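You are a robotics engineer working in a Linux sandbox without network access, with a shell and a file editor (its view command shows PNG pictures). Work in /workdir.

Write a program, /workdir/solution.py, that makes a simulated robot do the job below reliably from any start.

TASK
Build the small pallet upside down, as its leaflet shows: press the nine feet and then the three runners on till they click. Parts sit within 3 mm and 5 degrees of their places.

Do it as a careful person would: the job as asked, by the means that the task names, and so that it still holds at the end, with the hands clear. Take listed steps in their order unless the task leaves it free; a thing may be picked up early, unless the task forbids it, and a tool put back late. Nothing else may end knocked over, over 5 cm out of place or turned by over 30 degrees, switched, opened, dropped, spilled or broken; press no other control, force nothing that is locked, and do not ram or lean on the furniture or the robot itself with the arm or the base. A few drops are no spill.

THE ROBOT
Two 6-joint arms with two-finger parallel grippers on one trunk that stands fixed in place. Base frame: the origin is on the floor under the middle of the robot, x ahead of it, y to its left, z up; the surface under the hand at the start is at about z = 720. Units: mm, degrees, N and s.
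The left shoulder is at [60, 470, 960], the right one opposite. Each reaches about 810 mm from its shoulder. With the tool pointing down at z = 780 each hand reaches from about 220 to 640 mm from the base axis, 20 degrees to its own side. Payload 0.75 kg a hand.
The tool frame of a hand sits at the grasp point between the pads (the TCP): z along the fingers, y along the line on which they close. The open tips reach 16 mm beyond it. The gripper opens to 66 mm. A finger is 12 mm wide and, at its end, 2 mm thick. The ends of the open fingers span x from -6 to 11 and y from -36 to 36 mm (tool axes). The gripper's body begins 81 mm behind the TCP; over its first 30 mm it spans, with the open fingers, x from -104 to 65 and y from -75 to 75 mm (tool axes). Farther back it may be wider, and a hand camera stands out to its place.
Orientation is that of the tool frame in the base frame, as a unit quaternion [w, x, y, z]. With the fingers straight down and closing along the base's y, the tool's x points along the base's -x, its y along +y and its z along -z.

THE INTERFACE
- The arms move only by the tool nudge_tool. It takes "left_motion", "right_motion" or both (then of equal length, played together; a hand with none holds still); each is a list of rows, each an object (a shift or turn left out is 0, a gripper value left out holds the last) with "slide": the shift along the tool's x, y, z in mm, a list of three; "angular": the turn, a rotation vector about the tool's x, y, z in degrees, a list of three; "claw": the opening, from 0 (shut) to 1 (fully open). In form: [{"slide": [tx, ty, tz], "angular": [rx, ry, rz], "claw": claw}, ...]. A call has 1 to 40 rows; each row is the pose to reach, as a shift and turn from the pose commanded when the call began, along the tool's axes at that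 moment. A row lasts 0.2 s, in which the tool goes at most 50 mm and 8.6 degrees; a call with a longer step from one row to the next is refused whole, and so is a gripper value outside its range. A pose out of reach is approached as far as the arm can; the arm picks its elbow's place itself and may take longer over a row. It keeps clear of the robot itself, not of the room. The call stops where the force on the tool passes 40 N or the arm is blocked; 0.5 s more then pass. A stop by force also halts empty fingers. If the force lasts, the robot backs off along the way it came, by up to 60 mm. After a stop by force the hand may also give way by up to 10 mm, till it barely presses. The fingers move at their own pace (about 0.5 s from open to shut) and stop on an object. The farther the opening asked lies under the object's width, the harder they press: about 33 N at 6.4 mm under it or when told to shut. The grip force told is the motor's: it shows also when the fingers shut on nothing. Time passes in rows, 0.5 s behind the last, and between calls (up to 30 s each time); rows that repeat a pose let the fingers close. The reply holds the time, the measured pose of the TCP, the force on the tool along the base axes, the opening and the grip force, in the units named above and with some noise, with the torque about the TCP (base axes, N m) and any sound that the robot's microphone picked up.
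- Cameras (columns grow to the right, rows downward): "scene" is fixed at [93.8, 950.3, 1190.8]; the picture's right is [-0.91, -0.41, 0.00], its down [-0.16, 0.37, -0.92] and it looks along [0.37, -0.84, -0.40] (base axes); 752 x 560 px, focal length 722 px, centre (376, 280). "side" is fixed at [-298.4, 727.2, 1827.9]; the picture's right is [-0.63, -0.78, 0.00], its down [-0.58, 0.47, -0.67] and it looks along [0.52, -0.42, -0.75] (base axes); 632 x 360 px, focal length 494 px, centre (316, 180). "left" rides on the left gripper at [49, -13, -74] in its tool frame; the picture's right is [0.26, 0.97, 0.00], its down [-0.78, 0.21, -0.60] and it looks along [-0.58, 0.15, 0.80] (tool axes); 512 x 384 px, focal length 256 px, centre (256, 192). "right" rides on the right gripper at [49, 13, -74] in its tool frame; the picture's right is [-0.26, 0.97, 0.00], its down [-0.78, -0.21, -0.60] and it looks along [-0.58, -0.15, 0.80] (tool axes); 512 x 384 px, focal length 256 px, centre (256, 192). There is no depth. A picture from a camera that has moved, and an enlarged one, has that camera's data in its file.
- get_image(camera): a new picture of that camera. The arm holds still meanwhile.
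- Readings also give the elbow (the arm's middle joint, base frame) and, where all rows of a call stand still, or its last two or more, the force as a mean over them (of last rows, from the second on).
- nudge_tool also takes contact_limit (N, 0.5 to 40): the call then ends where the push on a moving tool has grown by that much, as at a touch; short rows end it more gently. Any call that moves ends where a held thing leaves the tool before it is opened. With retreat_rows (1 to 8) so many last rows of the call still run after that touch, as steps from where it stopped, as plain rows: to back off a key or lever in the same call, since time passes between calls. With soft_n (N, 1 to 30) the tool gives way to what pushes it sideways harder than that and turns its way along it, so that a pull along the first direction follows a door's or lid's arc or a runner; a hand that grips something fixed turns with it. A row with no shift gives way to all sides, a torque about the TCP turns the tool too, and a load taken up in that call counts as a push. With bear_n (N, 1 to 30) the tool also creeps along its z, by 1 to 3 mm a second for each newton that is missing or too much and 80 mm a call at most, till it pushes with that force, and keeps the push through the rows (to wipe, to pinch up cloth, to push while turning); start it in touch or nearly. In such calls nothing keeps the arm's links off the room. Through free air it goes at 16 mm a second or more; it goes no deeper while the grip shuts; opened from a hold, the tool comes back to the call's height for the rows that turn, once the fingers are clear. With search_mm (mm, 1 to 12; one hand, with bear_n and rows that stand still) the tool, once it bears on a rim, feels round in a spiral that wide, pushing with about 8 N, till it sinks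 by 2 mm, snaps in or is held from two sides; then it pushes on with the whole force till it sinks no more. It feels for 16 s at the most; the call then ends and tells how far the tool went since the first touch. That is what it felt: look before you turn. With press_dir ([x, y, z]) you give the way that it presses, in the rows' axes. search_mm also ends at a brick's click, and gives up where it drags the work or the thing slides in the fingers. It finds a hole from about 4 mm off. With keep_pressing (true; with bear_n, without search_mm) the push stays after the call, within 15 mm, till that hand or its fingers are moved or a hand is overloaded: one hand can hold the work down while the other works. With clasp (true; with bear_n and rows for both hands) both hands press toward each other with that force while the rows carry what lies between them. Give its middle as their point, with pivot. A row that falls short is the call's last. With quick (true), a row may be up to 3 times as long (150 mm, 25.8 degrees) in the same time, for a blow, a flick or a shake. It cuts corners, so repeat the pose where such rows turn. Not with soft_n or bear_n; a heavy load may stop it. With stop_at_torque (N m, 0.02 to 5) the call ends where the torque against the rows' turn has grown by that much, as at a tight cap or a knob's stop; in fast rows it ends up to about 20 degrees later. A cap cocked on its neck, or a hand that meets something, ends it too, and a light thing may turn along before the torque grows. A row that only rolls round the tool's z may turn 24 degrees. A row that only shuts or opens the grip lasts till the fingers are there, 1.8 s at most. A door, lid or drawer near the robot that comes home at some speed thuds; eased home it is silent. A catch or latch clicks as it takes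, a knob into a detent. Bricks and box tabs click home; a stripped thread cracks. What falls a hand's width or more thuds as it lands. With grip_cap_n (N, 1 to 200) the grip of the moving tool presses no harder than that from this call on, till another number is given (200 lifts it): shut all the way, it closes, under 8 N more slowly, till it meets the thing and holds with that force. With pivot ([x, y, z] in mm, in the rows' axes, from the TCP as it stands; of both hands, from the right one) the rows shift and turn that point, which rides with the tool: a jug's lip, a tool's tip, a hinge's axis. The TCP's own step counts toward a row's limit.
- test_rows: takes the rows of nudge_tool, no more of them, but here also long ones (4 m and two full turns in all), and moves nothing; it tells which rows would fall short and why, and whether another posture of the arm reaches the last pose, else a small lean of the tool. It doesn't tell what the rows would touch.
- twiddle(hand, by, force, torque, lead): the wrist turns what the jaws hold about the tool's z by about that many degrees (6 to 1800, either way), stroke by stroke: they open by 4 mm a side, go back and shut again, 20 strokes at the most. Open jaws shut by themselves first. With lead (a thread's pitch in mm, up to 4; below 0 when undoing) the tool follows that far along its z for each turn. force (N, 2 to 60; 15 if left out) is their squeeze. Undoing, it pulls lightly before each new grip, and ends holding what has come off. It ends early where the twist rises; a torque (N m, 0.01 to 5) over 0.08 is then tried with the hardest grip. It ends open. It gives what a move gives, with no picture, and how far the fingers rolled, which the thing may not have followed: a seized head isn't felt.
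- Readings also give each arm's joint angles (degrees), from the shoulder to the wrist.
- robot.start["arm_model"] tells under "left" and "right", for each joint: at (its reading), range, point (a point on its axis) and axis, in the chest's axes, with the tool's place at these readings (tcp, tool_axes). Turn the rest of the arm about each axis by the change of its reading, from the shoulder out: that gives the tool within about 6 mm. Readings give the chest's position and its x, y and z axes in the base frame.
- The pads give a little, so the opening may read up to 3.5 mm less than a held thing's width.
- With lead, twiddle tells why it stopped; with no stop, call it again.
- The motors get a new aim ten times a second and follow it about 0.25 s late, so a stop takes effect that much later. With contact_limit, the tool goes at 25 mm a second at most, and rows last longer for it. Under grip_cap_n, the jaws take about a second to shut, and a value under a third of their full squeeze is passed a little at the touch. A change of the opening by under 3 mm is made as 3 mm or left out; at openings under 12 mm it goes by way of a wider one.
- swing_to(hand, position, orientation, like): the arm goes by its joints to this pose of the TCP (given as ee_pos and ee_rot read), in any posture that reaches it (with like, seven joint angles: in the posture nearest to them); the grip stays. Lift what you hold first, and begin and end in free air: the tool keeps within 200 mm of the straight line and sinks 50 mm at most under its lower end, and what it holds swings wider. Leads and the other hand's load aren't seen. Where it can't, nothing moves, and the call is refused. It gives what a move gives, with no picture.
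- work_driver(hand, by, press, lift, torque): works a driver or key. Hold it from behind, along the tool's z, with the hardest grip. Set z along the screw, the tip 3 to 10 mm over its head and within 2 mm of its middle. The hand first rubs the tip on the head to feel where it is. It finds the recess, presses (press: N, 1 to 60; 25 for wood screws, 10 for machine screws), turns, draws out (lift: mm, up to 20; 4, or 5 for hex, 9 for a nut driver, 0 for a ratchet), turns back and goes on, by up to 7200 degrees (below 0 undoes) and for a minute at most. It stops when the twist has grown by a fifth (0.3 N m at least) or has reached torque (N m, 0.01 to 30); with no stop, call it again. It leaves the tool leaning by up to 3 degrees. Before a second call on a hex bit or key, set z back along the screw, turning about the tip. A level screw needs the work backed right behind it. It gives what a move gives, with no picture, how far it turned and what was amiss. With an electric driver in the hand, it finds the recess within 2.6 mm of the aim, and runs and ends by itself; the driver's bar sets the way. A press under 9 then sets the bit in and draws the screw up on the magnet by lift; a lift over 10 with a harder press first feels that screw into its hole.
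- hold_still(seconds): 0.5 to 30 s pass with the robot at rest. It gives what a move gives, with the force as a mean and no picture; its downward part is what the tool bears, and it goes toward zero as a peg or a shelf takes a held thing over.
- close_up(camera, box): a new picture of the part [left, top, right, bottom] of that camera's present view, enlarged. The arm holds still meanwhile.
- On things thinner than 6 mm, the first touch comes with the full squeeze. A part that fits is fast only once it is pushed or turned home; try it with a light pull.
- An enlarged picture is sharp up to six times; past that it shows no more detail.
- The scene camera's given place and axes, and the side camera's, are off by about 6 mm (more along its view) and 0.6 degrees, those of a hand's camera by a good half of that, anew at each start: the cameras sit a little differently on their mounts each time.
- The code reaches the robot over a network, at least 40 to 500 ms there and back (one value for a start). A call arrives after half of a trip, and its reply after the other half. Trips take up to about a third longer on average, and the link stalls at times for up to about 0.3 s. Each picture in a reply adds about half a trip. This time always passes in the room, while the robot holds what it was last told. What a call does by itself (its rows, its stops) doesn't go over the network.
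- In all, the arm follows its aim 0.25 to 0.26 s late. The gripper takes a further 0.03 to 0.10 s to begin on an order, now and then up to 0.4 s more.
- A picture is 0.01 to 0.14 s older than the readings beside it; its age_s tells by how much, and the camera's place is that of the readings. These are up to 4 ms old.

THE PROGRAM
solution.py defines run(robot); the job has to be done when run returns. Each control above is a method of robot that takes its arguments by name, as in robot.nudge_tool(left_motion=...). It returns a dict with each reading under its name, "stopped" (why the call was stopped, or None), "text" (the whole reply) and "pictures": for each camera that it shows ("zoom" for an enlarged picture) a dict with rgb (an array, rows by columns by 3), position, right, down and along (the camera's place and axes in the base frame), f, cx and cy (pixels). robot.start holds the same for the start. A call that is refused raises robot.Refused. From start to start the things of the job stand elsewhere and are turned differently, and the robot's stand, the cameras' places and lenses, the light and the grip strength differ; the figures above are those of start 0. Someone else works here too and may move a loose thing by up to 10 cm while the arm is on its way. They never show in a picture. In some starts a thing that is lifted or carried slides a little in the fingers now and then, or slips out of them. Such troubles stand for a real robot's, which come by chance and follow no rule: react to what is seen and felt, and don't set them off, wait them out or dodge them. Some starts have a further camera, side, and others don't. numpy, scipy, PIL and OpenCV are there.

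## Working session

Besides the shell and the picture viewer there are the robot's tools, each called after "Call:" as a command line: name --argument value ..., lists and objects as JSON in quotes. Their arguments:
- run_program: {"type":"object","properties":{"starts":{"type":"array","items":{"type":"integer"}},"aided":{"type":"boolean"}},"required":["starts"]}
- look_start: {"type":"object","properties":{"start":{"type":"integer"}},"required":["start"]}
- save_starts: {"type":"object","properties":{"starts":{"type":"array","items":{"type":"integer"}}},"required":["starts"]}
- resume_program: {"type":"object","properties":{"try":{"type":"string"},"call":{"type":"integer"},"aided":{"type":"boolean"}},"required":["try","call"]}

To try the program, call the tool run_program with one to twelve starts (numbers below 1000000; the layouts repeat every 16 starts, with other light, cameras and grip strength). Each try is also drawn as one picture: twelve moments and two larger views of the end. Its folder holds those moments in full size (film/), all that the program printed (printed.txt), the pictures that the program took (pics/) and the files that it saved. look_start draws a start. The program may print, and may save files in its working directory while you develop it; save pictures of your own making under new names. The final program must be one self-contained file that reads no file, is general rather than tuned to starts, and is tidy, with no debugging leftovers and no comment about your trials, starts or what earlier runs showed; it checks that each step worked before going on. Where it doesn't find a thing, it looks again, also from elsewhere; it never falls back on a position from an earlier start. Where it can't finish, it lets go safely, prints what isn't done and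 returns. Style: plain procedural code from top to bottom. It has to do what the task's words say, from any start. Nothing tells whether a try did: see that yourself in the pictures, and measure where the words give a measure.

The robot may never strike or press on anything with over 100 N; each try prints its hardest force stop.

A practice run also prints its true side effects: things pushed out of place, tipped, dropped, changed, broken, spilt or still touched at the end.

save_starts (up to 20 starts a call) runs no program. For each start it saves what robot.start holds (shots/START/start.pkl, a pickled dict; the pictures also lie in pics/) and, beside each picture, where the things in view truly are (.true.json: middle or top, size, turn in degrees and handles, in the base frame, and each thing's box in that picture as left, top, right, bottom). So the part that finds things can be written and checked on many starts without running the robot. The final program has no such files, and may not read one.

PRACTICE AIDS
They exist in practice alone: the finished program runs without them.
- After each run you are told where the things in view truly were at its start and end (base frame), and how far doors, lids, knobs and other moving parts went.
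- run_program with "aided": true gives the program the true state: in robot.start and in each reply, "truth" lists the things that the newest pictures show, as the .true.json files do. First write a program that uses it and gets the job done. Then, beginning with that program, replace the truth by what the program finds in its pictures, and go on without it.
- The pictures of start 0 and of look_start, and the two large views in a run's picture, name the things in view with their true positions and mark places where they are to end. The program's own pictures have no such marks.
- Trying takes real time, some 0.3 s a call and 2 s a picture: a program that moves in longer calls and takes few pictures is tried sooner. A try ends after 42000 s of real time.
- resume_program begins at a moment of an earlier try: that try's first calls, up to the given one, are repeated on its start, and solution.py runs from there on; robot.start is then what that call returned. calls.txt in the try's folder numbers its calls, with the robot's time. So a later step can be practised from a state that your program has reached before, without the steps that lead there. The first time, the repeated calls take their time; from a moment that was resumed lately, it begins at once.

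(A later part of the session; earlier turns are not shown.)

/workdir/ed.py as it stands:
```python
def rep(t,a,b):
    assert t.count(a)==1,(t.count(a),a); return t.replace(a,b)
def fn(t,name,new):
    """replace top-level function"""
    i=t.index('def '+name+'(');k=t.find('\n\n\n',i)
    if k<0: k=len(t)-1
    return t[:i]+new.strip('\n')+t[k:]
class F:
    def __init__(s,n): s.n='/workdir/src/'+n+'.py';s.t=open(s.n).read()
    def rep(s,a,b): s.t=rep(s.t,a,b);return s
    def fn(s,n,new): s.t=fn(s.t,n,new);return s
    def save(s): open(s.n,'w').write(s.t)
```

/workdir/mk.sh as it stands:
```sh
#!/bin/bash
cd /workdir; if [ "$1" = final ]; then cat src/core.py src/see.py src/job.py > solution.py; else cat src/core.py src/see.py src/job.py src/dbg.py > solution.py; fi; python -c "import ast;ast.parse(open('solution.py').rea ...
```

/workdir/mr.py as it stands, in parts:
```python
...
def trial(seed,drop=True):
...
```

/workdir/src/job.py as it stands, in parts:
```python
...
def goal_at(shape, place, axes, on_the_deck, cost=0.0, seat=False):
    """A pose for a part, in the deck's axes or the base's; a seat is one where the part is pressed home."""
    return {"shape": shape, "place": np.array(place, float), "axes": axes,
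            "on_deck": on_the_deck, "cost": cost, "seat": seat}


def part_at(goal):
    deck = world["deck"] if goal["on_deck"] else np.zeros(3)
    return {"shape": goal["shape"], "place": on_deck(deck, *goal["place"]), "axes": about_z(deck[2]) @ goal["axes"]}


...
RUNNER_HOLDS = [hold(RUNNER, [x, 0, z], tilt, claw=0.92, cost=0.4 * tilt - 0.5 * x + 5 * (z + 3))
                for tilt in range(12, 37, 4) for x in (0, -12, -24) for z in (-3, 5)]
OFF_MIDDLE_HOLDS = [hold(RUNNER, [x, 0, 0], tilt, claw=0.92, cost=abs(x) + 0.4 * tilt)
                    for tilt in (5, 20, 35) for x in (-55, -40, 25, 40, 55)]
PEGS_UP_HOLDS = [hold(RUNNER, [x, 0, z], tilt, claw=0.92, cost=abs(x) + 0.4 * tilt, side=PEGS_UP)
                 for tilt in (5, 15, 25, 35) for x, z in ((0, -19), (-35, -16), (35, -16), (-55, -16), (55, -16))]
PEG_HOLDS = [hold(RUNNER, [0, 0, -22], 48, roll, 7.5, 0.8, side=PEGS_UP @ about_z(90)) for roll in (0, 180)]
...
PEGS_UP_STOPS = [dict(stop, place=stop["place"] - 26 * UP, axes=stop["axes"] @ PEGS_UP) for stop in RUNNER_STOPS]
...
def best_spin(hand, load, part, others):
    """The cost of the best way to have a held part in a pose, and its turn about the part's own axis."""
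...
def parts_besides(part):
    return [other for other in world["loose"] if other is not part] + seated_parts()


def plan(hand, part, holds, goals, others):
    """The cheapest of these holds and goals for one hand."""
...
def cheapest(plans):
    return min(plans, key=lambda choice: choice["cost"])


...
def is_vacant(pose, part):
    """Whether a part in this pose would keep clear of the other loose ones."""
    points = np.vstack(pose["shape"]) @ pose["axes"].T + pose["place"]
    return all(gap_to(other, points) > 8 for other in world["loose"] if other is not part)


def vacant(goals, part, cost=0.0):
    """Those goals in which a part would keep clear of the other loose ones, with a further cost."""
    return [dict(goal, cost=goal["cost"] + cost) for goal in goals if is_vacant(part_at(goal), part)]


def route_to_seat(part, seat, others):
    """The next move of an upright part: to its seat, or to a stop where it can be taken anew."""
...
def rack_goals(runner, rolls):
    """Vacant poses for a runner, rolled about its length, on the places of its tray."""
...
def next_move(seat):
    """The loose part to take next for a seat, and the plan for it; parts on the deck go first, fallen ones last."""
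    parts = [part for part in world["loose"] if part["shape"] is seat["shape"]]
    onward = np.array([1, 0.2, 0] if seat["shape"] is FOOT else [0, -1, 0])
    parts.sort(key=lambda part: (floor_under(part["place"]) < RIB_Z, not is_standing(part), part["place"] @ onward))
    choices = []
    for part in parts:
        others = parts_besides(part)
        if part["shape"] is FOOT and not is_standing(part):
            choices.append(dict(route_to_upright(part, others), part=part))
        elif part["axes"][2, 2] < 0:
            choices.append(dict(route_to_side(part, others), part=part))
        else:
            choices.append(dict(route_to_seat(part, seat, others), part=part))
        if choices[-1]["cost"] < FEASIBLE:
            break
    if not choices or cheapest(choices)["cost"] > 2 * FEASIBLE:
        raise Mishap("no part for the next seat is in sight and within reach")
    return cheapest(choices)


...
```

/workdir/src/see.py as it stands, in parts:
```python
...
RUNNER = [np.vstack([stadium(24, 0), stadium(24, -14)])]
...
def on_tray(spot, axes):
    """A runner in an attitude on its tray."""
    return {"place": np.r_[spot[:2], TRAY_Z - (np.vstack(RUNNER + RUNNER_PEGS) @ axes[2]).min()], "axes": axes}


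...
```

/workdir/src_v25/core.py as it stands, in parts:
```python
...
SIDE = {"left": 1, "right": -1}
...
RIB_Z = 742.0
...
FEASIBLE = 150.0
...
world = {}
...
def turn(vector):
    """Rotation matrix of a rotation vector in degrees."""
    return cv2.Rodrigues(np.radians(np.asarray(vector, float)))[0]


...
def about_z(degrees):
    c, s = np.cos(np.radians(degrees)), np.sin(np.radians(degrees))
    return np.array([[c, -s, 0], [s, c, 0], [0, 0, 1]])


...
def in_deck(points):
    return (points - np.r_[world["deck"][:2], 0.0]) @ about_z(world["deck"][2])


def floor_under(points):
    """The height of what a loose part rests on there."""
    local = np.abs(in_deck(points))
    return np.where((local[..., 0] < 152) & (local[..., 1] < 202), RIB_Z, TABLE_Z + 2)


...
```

```bash
cd /workdir && export OMP_NUM_THREADS=1 OPENBLAS_NUM_THREADS=1 && cp -r src src_v26pre && python - <<'E'
from ed import *
F('job').fn('route_to_side','''
def route_to_side(runner, others):
    """The next move of a runner with its pegs up: onto its side by a peg, or to a place with more room for that."""
    sides, goals = rack_goals(runner, (-82, 82)), rack_goals(runner, [180])
    rolling = plan("right", runner, PEG_HOLDS, sides, others)
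    for goal in goals:
        goal["cost"] += 10 + plan("right", part_at(goal), PEG_HOLDS, sides, others)["cost"]
    shifting = plan("right", runner, PEGS_UP_HOLDS, goals, others)
    best = shifting if shifting["cost"] < rolling["cost"] else rolling
    if best["cost"] < FEASIBLE or floor_under(runner["place"]) < RIB_Z:
        return best
    stops = vacant(PEGS_UP_STOPS, runner, 10)
    for stop in stops:
        stop["cost"] += plan("right", part_at(stop), PEGS_UP_HOLDS, goals, others)["cost"]
    return cheapest([best, plan("left", runner, PEGS_UP_HOLDS, stops, others)])
''').save()
E
(timeout 550 python mr.py src 100 50 v > /tmp/mr_a.txt &  timeout 550 python mr.py src 150 50 v > /tmp/mr_b.txt; wait); grep -h -e upTrue -e NONE -e LOOP -e '{' /tmp/mr_a.txt /tmp/mr_b.txt | cut -c1-230
```

```text
106 ok L 10 fit10 at [  85. -304.  724.] upTrue yaw-13 Rdu29/50x-12 LS15/7x-12 RS14/14x-24! RS10/24x-24 R_bl18/11x-0 RS4/7x-0 5s
110 ok L 14 fit10 at [-11. -70. 742.] upTrue yaw-0 Rdu8/12x-0 LS13/7x-0 Rdu8/12x-0 LS13/8x-0! R_bl18/25x-0 Rdu8/12x-0 LS13/8x-0 RS14/8x-0 4s
113 ok L 1 fit10 at [ -3. -66. 742.] upTrue yaw-10 Rdu8/12x-0 LS16/6x-0 Rdu7/12x-0 LS14/9x-0! R_bl22/24x-0 Rdu7/12x-0 LS14/9x-0 RS10/8x-0 4s
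115 ok L 3 fit10 at [-34. -94. 742.] upTrue yaw3 Rdu11/16x-12 LS12/6x-12 Rdu11/16x-12 LS12/8x-12! R_bf33/30x0 Rdu12/21x-12 LS12/8x-12 R_bl24/12x-0 RS9/8x-0 4s
116 ok L 4 fit10 at [-66. -98. 742.] upTrue yaw22 Rdu6/12x-0 LS15/9x-0 Rdu4/12x-0! R_bf21/11x0 Rdu3/12x-0 LS15/10x-0 R_bl18/10x-0 RS4/8x-0 4s
117 ok L 5 fit9 at [ -13. -281.  724.] upTrue yaw7 Rdu8/12x-0! Rdu9/12x-0 LS13/7x-0 Rdu13/12x-0 LS13/8x-0 R_bl21/10x-0 RS10/8x-0 4s
119 ok L 7 fit10 at [-27. -63. 742.] upTrue yaw5 Rdu9/15x-0 LS16/10x-0 Rdu7/19x-0 LS16/10x-0! R_bl38/22x-0 Rdu7/19x-0 LS16/10x-0 RS4/8x-0 4s
125 ok L 13 fit10 at [  -6. -315.  724.] upTrue yaw-9 Rdu9/12x-0 LS15/8x-0 Rdu8/12x-0! Rdu10/12x-0 LS15/9x-0 R_bl23/11x-0 RS8/8x-0 4s
126 ok L 14 fit9 at [-45. -94. 742.] upTrue yaw4 Rdu8/12x-0! R_bf23/16x0 Rdu8/12x-0 LS13/7x-0 Rdu14/12x-0 LS13/8x-0 R_bl23/11x-0 RS10/8x-0 5s
134 ok L 6 fit10 at [ -10. -340.  724.] upTrue yaw-10 Rdu7/13x-0 LS16/15x-12 RS33/22x-24! Rdu14/13x-0 LS18/13x-0 R_bl22/9x-0 RS12/8x-0 6s
139 ok L 11 fit11 at [  60. -373.  724.] upTrue yaw7 Rdu18/19x-24 LS14/8x-12 RS4/11x-0 RS2/7x-0! R_bl18/9x-0 RS1/7x-0 1s
142 ok L 14 fit10 at [ -45. -259.  724.] upTrue yaw-5 Rdu8/12x-0 LS13/7x-0 Rdu8/12x-0! Rdu14/12x-0 LS13/8x-0 R_bl24/11x-0 RS10/8x-0 4s
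146 ok L 2 fit11 at [  19. -376.  724.] upTrue yaw15 Rdu6/13x-0 LS12/7x-0 Rdu6/13x-0 LS12/9x-0 RS6/9x-0! R_bl19/10x-0 RS6/9x-0 3s
147 ok L 3 fit9 at [ -29. -256.  724.] upTrue yaw-7 Rdu11/16x-12! Rdu11/16x-12 LS12/6x-12 Rdu12/21x-12 LS12/8x-12 R_bl24/12x-0 RS9/8x-0 4s
148 ok L 4 fit10 at [  -4. -311.  724.] upTrue yaw-5 Rdu6/12x-0 LS15/9x-0 Rdu4/12x-0! Rdu3/12x-0 LS15/10x-0 R_bl12/20x-0 RS4/8x-0 4s
{'ok': 50}
153 ok L 9 fit10 at [-16. -83. 742.] upTrue yaw1 Rdu14/19x-0 LS12/6x-12 Rdu13/20x-12 LS14/8x-12! R_bl70/22x-0 Rdu18/19x-0 LS12/8x-12 RS5/15x-0 4s
158 ok L 14 fit9 at [-45. -72. 742.] upTrue yaw-17 Rdu8/12x-0! R_bf37/20x0 Rdu8/12x-0 LS13/7x-0 Rdu14/12x-0 LS13/8x-0 R_bl23/11x-0 RS10/8x-0 5s
160 NONE L 0 fit9 at [-11.  58. 742.] upTrue yaw-1 Rdu7/13x-0 LS13/8x-0! Rdu6/13x-0 LS13/8x-0 Rdu8/13x-0 LS13/9x-0 4s
168 ok L 8 fit9 at [-40. -99. 742.] upTrue yaw7 Rdu7/12x-0 LS13/7x-0! R_bf34/18x0 Rdu6/12x-0 LS13/7x-0 Rdu7/12x-0 LS13/8x-0 R_bl21/11x-0 RS6/8x-0 6s
170 ok L 10 fit11 at [ -28. -243.  724.] upTrue yaw-2 Rdu29/50x-12 LS15/7x-12 RS14/14x-24 RS3/7x-0! R_bl11/19x-0 RS4/7x-0 4s
174 ok L 14 fit9 at [ -47. -101.  742.] upTrue yaw-1 Rdu8/12x-0! R_bf23/16x0 Rdu8/12x-0 LS13/7x-0 Rdu14/12x-0 LS13/8x-0 R_bl23/11x-0 RS10/8x-0 6s
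175 ok L 15 fit10 at [ 17. -66. 742.] upTrue yaw-8 Rdu10/20x-0 LS16/12x-0 Rdu6/19x-24 LS16/12x-0! R_bl36/23x-0 Rdu9/19x-12 LS16/12x-0 RS5/8x-0 4s
176 NONE L 0 fit10 at [ 24. -58. 757.] upFalse yaw-9 Rdu7/13x-0 LS13/8x-0 Rdu6/13x-0 LS13/9x-0! RS39/46x-24 6s
177 NONE L 1 fit9 at [ -8. 107. 742.] upTrue yaw5 Rdu8/12x-0 LS16/6x-0! Rdu7/12x-0 LS16/6x-0 Rdu10/12x-0 LS14/9x-0 3s
180 ok L 4 fit10 at [ -16. -347.  724.] upTrue yaw11 Rdu6/12x-0 LS15/9x-0 Rdu4/12x-0! Rdu3/12x-0 LS15/10x-0 R_bl10/20x-0 RS4/8x-0 4s
185 ok L 9 fit11 at [ -15. -373.  724.] upTrue yaw1 Rdu14/19x-0 LS12/6x-12 Rdu13/20x-12 LS14/8x-12 RS5/15x-0! R_bl20/11x-0 RS8/10x-0 3s
187 ok L 11 fit9 at [-40. 109. 742.] upTrue yaw16 Rdu18/19x-24 LS14/8x-12! R_bl108/41x-0(hits) Rdu18/19x-24 LS14/8x-12 RS4/11x-0 RS2/7x-0 4s
189 ok L 13 fit9 at [-10. -71. 742.] upTrue yaw-1 Rdu9/12x-0 LS15/8x-0! R_bl18/48x-0(hits) Rdu9/12x-0 LS15/8x-0 Rdu8/12x-0 LS15/9x-0 RS10/8x-0 4s
194 ok L 2 fit11 at [  53. -384.  724.] upTrue yaw19 Rdu6/13x-0 LS12/7x-0 Rdu6/13x-0 LS12/9x-0 RS6/9x-0! R_bl19/10x-0 RS6/9x-0 3s
197 ok L 5 fit11 at [   3. -286.  724.] upTrue yaw-17 Rdu8/12x-0 LS13/7x-0 Rdu8/12x-0 LS13/8x-0 RS13/8x-0! R_bl25/10x-0 RS10/8x-0 3s
199 ok L 7 fit9 at [  -6. -280.  724.] upTrue yaw2 Rdu9/15x-0! Rdu8/19x-0 LS16/10x-0 Rdu4/19x-12 LS16/10x-0 R_bl20/11x-0 RS5/8x-0 4s
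{'ok': 47, 'NONE': 3}
```

```bash
cd /workdir && export OMP_NUM_THREADS=1 OPENBLAS_NUM_THREADS=1 && grep -n "def route_to_side" -A18 src/job.py | head -30 && cat > t38.py <<'E'
import sys
sys.argv=['x','src','0','0']
exec(open('mr.py').read())
_nm=next_move
def next_move(seat):
    for part in world['loose']:
        if floor_under(part['place'])>=RIB_Z:
            o=parts_besides(part)
            if part['axes'][2,2]<0:
                c=route_to_side(part,o)
                print('  pegs-up',in_deck(part['place']),'cost',round(c['cost']),c.get('hand'),[ (h,round(min(best_spin(h,l,part,o)[0] for l in PEGS_UP_HOLDS))) for h in SIDE],'peg',round(min(best_spin('right',l,part,o)[0] for l in PEG_HOLDS)),
                  'stops',[(round(s['place'][1]),round(min(best_spin('left',l,part_at(s),o)[0] for l in PEGS_UP_HOLDS)),round(min(best_spin('right',l,part_at(s),o)[0] for l in PEGS_UP_HOLDS))) for s in PEGS_UP_STOPS], 'rack',len(rack_goals(part,[180])),len(rack_goals(part,[82,-82])))
            else:
                c=route_to_seat(part,seat,o)
                print('  upright',in_deck(part['place']),'cost',round(c['cost']),c.get('hand'),[ (h,round(min(best_spin(h,l,part,o)[0] for l in RUNNER_HOLDS+OFF_MIDDLE_HOLDS))) for h in SIDE])
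    return _nm(seat)
for seed in (160,177,176):
    print(seed);print(trial(seed))
E
python t38.py
```

```text
190:def route_to_side(runner, others):
191-    """The next move of a runner with its pegs up: onto its side by a peg, or to a place with more room for that."""
192-    sides, goals = rack_goals(runner, (-82, 82)), rack_goals(runner, [180])
193-    rolling = plan("right", runner, PEG_HOLDS, sides, others)
194-    for goal in goals:
195-        goal["cost"] += 10 + plan("right", part_at(goal), PEG_HOLDS, sides, others)["cost"]
196-    shifting = plan("right", runner, PEGS_UP_HOLDS, goals, others)
197-    best = shifting if shifting["cost"] < rolling["cost"] else rolling
198-    if best["cost"] < FEASIBLE or floor_under(runner["place"]) < RIB_Z:
199-        return best
200-    stops = vacant(PEGS_UP_STOPS, runner, 10)
201-    for stop in stops:
202-        stop["cost"] += plan("right", part_at(stop), PEGS_UP_HOLDS, goals, others)["cost"]
203-    return cheapest([best, plan("left", runner, PEGS_UP_HOLDS, stops, others)])
204-
205-
206-def next_move(seat):
207-    """The loose part to take next for a seat, and the plan for it; parts on the deck go first, fallen ones last."""
208-    parts = [part for part in world["loose"] if part["shape"] is seat["shape"]]
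{}
160
  upright [-34. -84. 768.] cost 25 left [('left', 7), ('right', 7)]
  pegs-up [-11.  58. 742.] cost 282 right [('left', 57), ('right', 10000)] peg 217 stops [(-62, 33, 33), (-72, 32, 32), (-84, 23, 23), (-96, 31, 32), (-106, 33, 34), (-72, 34, 33), (-84, 22, 24), (-96, 33, 34), (62, 35, 10000), (72, 32, 10000), (84, 22, 10000), (96, 32, 10000), (106, 37, 10000), (72, 37, 10000), (84, 24, 10000), (96, 43, 10000)] rack 1 2
  pegs-up [-11.  58. 742.] cost 250 right [('left', 57), ('right', 10000)] peg 217 stops [(-62, 273, 272), (-72, 172, 171), (-84, 27, 27), (-96, 171, 172), (-106, 272, 273), (-72, 130, 143), (-84, 35, 37), (-96, 181, 111), (62, 35, 10000), (72, 32, 10000), (84, 22, 10000), (96, 32, 10000), (106, 37, 10000), (72, 37, 10000), (84, 24, 10000), (96, 43, 10000)] rack 4 8
  upright [-34. -84. 768.] cost 25 left [('left', 7), ('right', 7)]
  pegs-up [-11.  58. 742.] cost 249 left [('left', 57), ('right', 10000)] peg 217 stops [(-62, 33, 33), (-72, 32, 32), (-84, 23, 23), (-96, 31, 32), (-106, 33, 34), (-72, 34, 33), (-84, 22, 24), (-96, 33, 34), (62, 35, 10000), (72, 33, 10000), (84, 44, 10000), (96, 255, 10000), (106, 304, 10000), (72, 37, 10000), (84, 57, 10000), (96, 134, 10000)] rack 4 8
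  pegs-up [-11.  58. 742.] cost 228 right [('left', 57), ('right', 10000)] peg 217 stops [(-62, 273, 272), (-72, 172, 171), (-84, 27, 27), (-96, 171, 172), (-106, 272, 273), (-72, 130, 143), (-84, 35, 37), (-96, 181, 111), (62, 35, 10000), (72, 33, 10000), (84, 44, 10000), (96, 255, 10000), (106, 304, 10000), (72, 37, 10000), (84, 57, 10000), (96, 134, 10000)] rack 9 18
  upright [-34. -84. 768.] cost 26 left [('left', 7), ('right', 7)]
  pegs-up [-11.  58. 742.] cost 367 right [('left', 331), ('right', 10000)] peg 357 stops [(-62, 309, 309), (-72, 256, 256), (-84, 45, 45), (-96, 32, 33), (-106, 33, 34), (-72, 232, 245), (-84, 104, 94), (-96, 33, 34), (62, 306, 10000), (72, 256, 10000), (84, 66, 10000), (96, 255, 10000), (106, 307, 10000), (72, 220, 10000), (84, 164, 10000), (96, 222, 10000)] rack 9 18
('NONE', 0, 'fit9 at [-11.  58. 742.] upTrue yaw-1', ['Rdu7/13x-0', 'LS13/8x-0!', 'Rdu6/13x-0', 'LS13/8x-0', 'Rdu8/13x-0', 'LS13/9x-0'])
177
  upright [-34. -84. 768.] cost 27 left [('left', 7), ('right', 7)]
  pegs-up [ -8. 107. 742.] cost 373 left [('left', 54), ('right', 10000)] peg 10000 stops [(-62, 32, 32), (-72, 31, 31), (-84, 29, 28), (-96, 30, 31), (-106, 33, 33), (-72, 32, 33), (-84, 26, 30), (-96, 33, 33), (62, 34, 10000), (72, 31, 10000), (84, 22, 10000), (96, 31, 10000), (106, 35, 10000), (72, 36, 10000), (84, 23, 10000), (96, 42, 10000)] rack 1 2
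  pegs-up [ -8. 107. 742.] cost 10000 None [('left', 54), ('right', 10000)] peg 10000 stops [(-62, 272, 271), (-72, 170, 171), (-84, 33, 32), (-96, 170, 171), (-106, 271, 272), (-72, 184, 213), (-84, 40, 43), (-96, 218, 175), (62, 34, 10000), (72, 31, 10000), (84, 22, 10000), (96, 31, 10000), (106, 35, 10000), (72, 36, 10000), (84, 23, 10000), (96, 42, 10000)] rack 4 8
  upright [-34. -84. 768.] cost 27 left [('left', 7), ('right', 7)]
  pegs-up [ -8. 107. 742.] cost 543 left [('left', 313), ('right', 10000)] peg 10000 stops [(-62, 32, 32), (-72, 31, 31), (-84, 29, 28), (-96, 30, 31), (-106, 33, 33), (-72, 32, 33), (-84, 26, 30), (-96, 33, 33), (62, 34, 10000), (72, 32, 10000), (84, 44, 10000), (96, 254, 10000), (106, 304, 10000), (72, 36, 10000), (84, 55, 10000), (96, 161, 10000)] rack 4 8
  pegs-up [ -8. 107. 742.] cost 10000 None [('left', 313), ('right', 10000)] peg 10000 stops [(-62, 272, 271), (-72, 170, 171), (-84, 33, 32), (-96, 170, 171), (-106, 271, 272), (-72, 184, 213), (-84, 40, 43), (-96, 218, 175), (62, 34, 10000), (72, 32, 10000), (84, 44, 10000), (96, 254, 10000), (106, 304, 10000), (72, 36, 10000), (84, 55, 10000), (96, 161, 10000)] rack 9 18
  upright [-34. -84. 768.] cost 29 left [('left', 7), ('right', 7)]
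  pegs-up [ -8. 107. 742.] cost 562 left [('left', 313), ('right', 10000)] peg 10000 stops [(-62, 308, 317), (-72, 265, 275), (-84, 85, 52), (-96, 31, 32), (-106, 33, 33), (-72, 271, 286), (-84, 134, 117), (-96, 33, 33), (62, 306, 10000), (72, 255, 10000), (84, 66, 10000), (96, 255, 10000), (106, 306, 10000), (72, 220, 10000), (84, 163, 10000), (96, 221, 10000)] rack 9 18
('NONE', 1, 'fit9 at [ -8. 107. 742.] upTrue yaw5', ['Rdu8/12x-0', 'LS16/6x-0!', 'Rdu7/12x-0', 'LS16/6x-0', 'Rdu10/12x-0', 'LS14/9x-0'])
176
  upright [-34. -84. 768.] cost 25 left [('left', 7), ('right', 7)]
  upright [-34. -84. 768.] cost 26 left [('left', 7), ('right', 7)]
  upright [ 24. -58. 757.] cost 189 left [('left', 85), ('right', 214)]
  upright [ 24. -58. 757.] cost 503 left [('left', 296), ('right', 425)]
('NONE', 0, 'fit10 at [ 24. -58. 757.] upFalse yaw-9', ['Rdu7/13x-0', 'LS13/8x-0', 'Rdu6/13x-0', 'LS13/9x-0!', 'RS39/46x-24'])
```

```bash
cd /workdir && export OMP_NUM_THREADS=1 OPENBLAS_NUM_THREADS=1 && python - <<'E'
from ed import *
F('job').fn('route_to_side','''
def route_to_side(runner, others):
    """The next move of a runner with its pegs up: onto its side by a peg, or to a place with more room for that."""
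    on_its_tray = floor_under(runner["place"]) < RIB_Z
    sides, goals = rack_goals(runner, (-82, 82)), rack_goals(runner, [180])
    for goal in goals:
        goal["cost"] += 10 + plan("right", part_at(goal), PEG_HOLDS, sides, others if on_its_tray else [])["cost"]
    best = cheapest([plan("right", runner, PEG_HOLDS, sides, others),
                     plan("right", runner, PEGS_UP_HOLDS, goals, others)])
    if best["cost"] < FEASIBLE or on_its_tray:
        return best
    stops = vacant(PEGS_UP_STOPS, runner)
    for stop in stops:
        stop["cost"] += plan("right", part_at(stop), PEGS_UP_HOLDS, goals, others)["cost"]
    return cheapest([best, plan("left", runner, PEGS_UP_HOLDS, stops, others)])
''').rep('''        if choices[-1]["cost"] < FEASIBLE:
            break
''','''        in_the_way = part["shape"] is RUNNER and floor_under(part["place"]) == RIB_Z
        if choices[-1]["cost"] < (2 if in_the_way else 1) * FEASIBLE:
            break
''').save()
E
(timeout 560 python mr.py src 100 60 v > /tmp/mr_a.txt &  timeout 560 python mr.py src 160 60 v > /tmp/mr_b.txt; wait); grep -h -e hits -e NONE -e LOOP -e hard -e '{' -e '^160' -e '^17[67]' /tmp/mr_a.txt /tmp/mr_b.txt | cut -c1-230
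```

```text
{'ok': 60}
160 ok L 0 fit9 at [-11.  58. 742.] upTrue yaw-1 Rdu7/13x-0 LS13/8x-0! L_df57/55x-35 R_bf23/13x0 Rdu6/13x-0 LS13/8x-0 Rdu8/13x-0 LS13/9x-0 R_bl21/10x-0 RS7/9x-0 4s
176 ok L 0 fit10 at [ 24. -58. 757.] upFalse yaw-9 Rdu7/13x-0 LS13/8x-0 Rdu6/13x-0 LS13/9x-0! Ldu88/12x40 LS13/9x-0 RS8/9x-0 4s
177 ok L 1 fit9 at [ -8. 107. 742.] upTrue yaw5 Rdu8/12x-0 LS16/6x-0! L_df54/55x-35 R_bf30/14x0 Rdu7/12x-0 LS16/6x-0 Rdu10/12x-0 LS14/9x-0 R_bl22/11x-0 RS8/8x-0 4s
187 ok L 11 fit9 at [-40. 109. 742.] upTrue yaw16 Rdu18/19x-24 LS14/8x-12! R_bl108/41x-0(hits) Rdu18/19x-24 LS14/8x-12 RS4/11x-0 RS2/7x-0 3s
189 ok L 13 fit9 at [-10. -71. 742.] upTrue yaw-1 Rdu9/12x-0 LS15/8x-0! R_bl18/48x-0(hits) Rdu9/12x-0 LS15/8x-0 Rdu8/12x-0 LS15/9x-0 RS10/8x-0 4s
201 ok L 9 fit9 at [-30. -70. 742.] upTrue yaw-11 Rdu14/19x-0! R_bl32/44x-0(hits) Rdu14/19x-0 LS12/6x-12 Rdu13/20x-12 LS14/8x-12 RS5/15x-0 4s
{'ok': 60}
```

```bash
cd /workdir && export OMP_NUM_THREADS=1 OPENBLAS_NUM_THREADS=1 && python - <<'E'
from ed import *
F('job').fn('rack_goals','''
def rack_goals(runner, rolls):
    """Poses for a runner, rolled about its length, on the places of its tray, with room to tip it onto its pegs."""
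    goals = []
    for spot, yaw in world["rack"]:
        off_middle = np.linalg.norm(spot - np.mean([other for other, _ in world["rack"]], 0))
        for swing, roll in [(swing, roll) for swing in (0, -20, 20) for roll in rolls]:
            pose = on_tray(spot, about_z(yaw + swing) @ turn([roll, 0, 0]))
            tipped = on_tray(spot - 40 * pose["axes"][:2, 2], about_z(yaw + swing))
            if is_vacant(dict(tipped, shape=RUNNER), runner):
                goals.append(goal_at(RUNNER, pose["place"], pose["axes"], False, 0.2 * (off_middle + abs(swing))))
    return vacant(goals, runner)
''').save()
E
(timeout 400 python mr.py src 100 60 v > /tmp/mr_a.txt &  timeout 400 python mr.py src 160 60 v > /tmp/mr_b.txt; wait); grep -h -e hits -e NONE -e LOOP -e hard -e '{' -e '^18[79]' -e '^201' /tmp/mr_a.txt /tmp/mr_b.txt | cut -c1-230
(python mr.py src 0 16 nodrop v | sed 's/ [0-9]*s$//' > /tmp/a1.txt & python mr.py src_v25 0 16 nodrop v | sed 's/ [0-9]*s$//' > /tmp/a2.txt; wait); diff /tmp/a1.txt /tmp/a2.txt && echo same; tail -1 /tmp/a1.txt
```

```text
126 NONE L 14 fit9 at [-45. -94. 742.] upTrue yaw4 Rdu8/12x-0! 3s
158 NONE L 14 fit9 at [-45. -72. 742.] upTrue yaw-17 Rdu8/12x-0! 3s
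{'ok': 58, 'NONE': 2}
168 NONE L 8 fit9 at [-40. -99. 742.] upTrue yaw7 Rdu7/12x-0 LS13/7x-0! 3s
174 NONE L 14 fit9 at [ -47. -101.  742.] upTrue yaw-1 Rdu8/12x-0! 3s
177 NONE L 1 fit9 at [ -8. 107. 742.] upTrue yaw5 Rdu8/12x-0 LS16/6x-0! Rdu7/12x-0 LS16/6x-0 Rdu10/12x-0 LS14/9x-0 3s
187 ok L 11 fit9 at [-40. 109. 742.] upTrue yaw16 Rdu18/19x-24 LS14/8x-12! L_df24/24x0 R_bf42/68x-0 Rdu23/19x-24 LS14/8x-12 RS5/11x-0 R_bl19/9x-0 RS1/7x-0 4s
189 NONE L 13 fit9 at [-10. -71. 742.] upTrue yaw-1 Rdu9/12x-0 LS15/8x-0! 3s
201 NONE L 9 fit9 at [-30. -70. 742.] upTrue yaw-11 Rdu14/19x-0! 2s
213 NONE L 5 fit9 at [ -54. -108.  742.] upTrue yaw7 Rdu8/12x-0 LS13/7x-0! 3s
{'ok': 54, 'NONE': 6}
same
{'ok': 16}
```

```bash
cd /workdir && export OMP_NUM_THREADS=1 OPENBLAS_NUM_THREADS=1 && python - <<'E'
from ed import *
F('job').rep('''        goal["cost"] += 10 + plan("right", part_at(goal), PEG_HOLDS, sides, others if on_its_tray else [])["cost"]
''','''        goal["cost"] += 10 + (plan("right", part_at(goal), PEG_HOLDS, sides, others)["cost"] if on_its_tray else 30)
''').save()
E
(timeout 550 python mr.py src 100 80 v > /tmp/mr_a.txt &  timeout 550 python mr.py src 180 80 v > /tmp/mr_b.txt; wait); grep -h -e hits -e NONE -e LOOP -e hard -e '{' -e '^18[79]' -e '^201' /tmp/mr_a.txt /tmp/mr_b.txt | cut -c1-230
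```

```text
{'ok': 80}
187 ok L 11 fit9 at [-40. 109. 742.] upTrue yaw16 Rdu18/19x-24 LS14/8x-12! L_df24/24x0 R_bf42/68x-0 Rdu23/19x-24 LS14/8x-12 RS5/11x-0 R_bl19/9x-0 RS1/7x-0 3s
189 ok L 13 fit9 at [-10. -71. 742.] upTrue yaw-1 Rdu9/12x-0 LS15/8x-0! R_bf72/28x0 Rdu8/12x-0 LS15/8x-0 Rdu10/12x-0 LS15/9x-0 R_bl23/11x-0 RS8/8x-0 4s
201 ok L 9 fit9 at [-30. -70. 742.] upTrue yaw-11 Rdu14/19x-0! L_df60/33x-0 R_bf41/25x0 Rdu13/20x-12 LS14/6x-12 Rdu25/19x-0 LS12/8x-12 R_bl20/11x-0 RS8/10x-0 4s
{'ok': 80}
```

```bash
cd /workdir && export OMP_NUM_THREADS=1 OPENBLAS_NUM_THREADS=1 && (timeout 550 python mc.py src 0 16 nodrop v | sed 's/ [0-9]*s$//' > /tmp/a1.txt & timeout 550 python mc.py src_v25 0 16 nodrop v | sed 's/ [0-9]*s$//' > /tmp/a2.txt; wait); diff /tmp/a1.txt /tmp/a2.txt && echo same; tail -1 /tmp/a1.txt; ./mk.sh final; awk 'length>120' solution.py; python -m pyflakes solution.py 2>&1 | head; wc -l solution.py
```

```text
same
{'ok': 16}
python3.13: No module named pyflakes
1684 solution.py
```

```bash
cd /workdir && rm -rf src_v26pre runs/*/pics && cp -r src src_v26 && python - <<'E'
import ast,builtins,collections
t=ast.parse(open('solution.py').read())
defs=[n.name for n in t.body if isinstance(n,(ast.FunctionDef,ast.ClassDef))]+[x.id for n in t.body if isinstance(n,ast.Assign) for x in n.targets if isinstance(x,ast.Name)]
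loads=collections.Counter(n.id for n in ast.walk(t) if isinstance(n,ast.Name) and isinstance(n.ctx,ast.Load))
print('unused',[d for d in defs if not loads[d]],'dups',[d for d,c in collections.Counter(defs).items() if c>1])
glob=set(defs)|set(dir(builtins))|{'np','cv2','least_squares','Rotation'}
for f in [n for n in t.body if isinstance(n,ast.FunctionDef)]:
    st={n.id for n in ast.walk(f) if isinstance(n,ast.Name) and isinstance(n.ctx,ast.Store)}|{a.arg for n in ast.walk(f) if isinstance(n,ast.arguments) for a in n.args}|{n.name for n in ast.walk(f) if isinstance(n,(ast.FunctionDef,ast.ExceptHandler)) and n.name}
    ld={n.id for n in ast.walk(f) if isinstance(n,ast.Name) and isinstance(n.ctx,ast.Load)}
    if ld-st-glob: print('undefined',f.name,ld-st-glob)
    if st-ld-{'_',f.name}: print('unused local',f.name,st-ld-{'_',f.name})
E
df -h /workdir | tail -1
```

```text
unused ['run'] dups []
/dev/vda        252G  4.6G   77G   6% /
```

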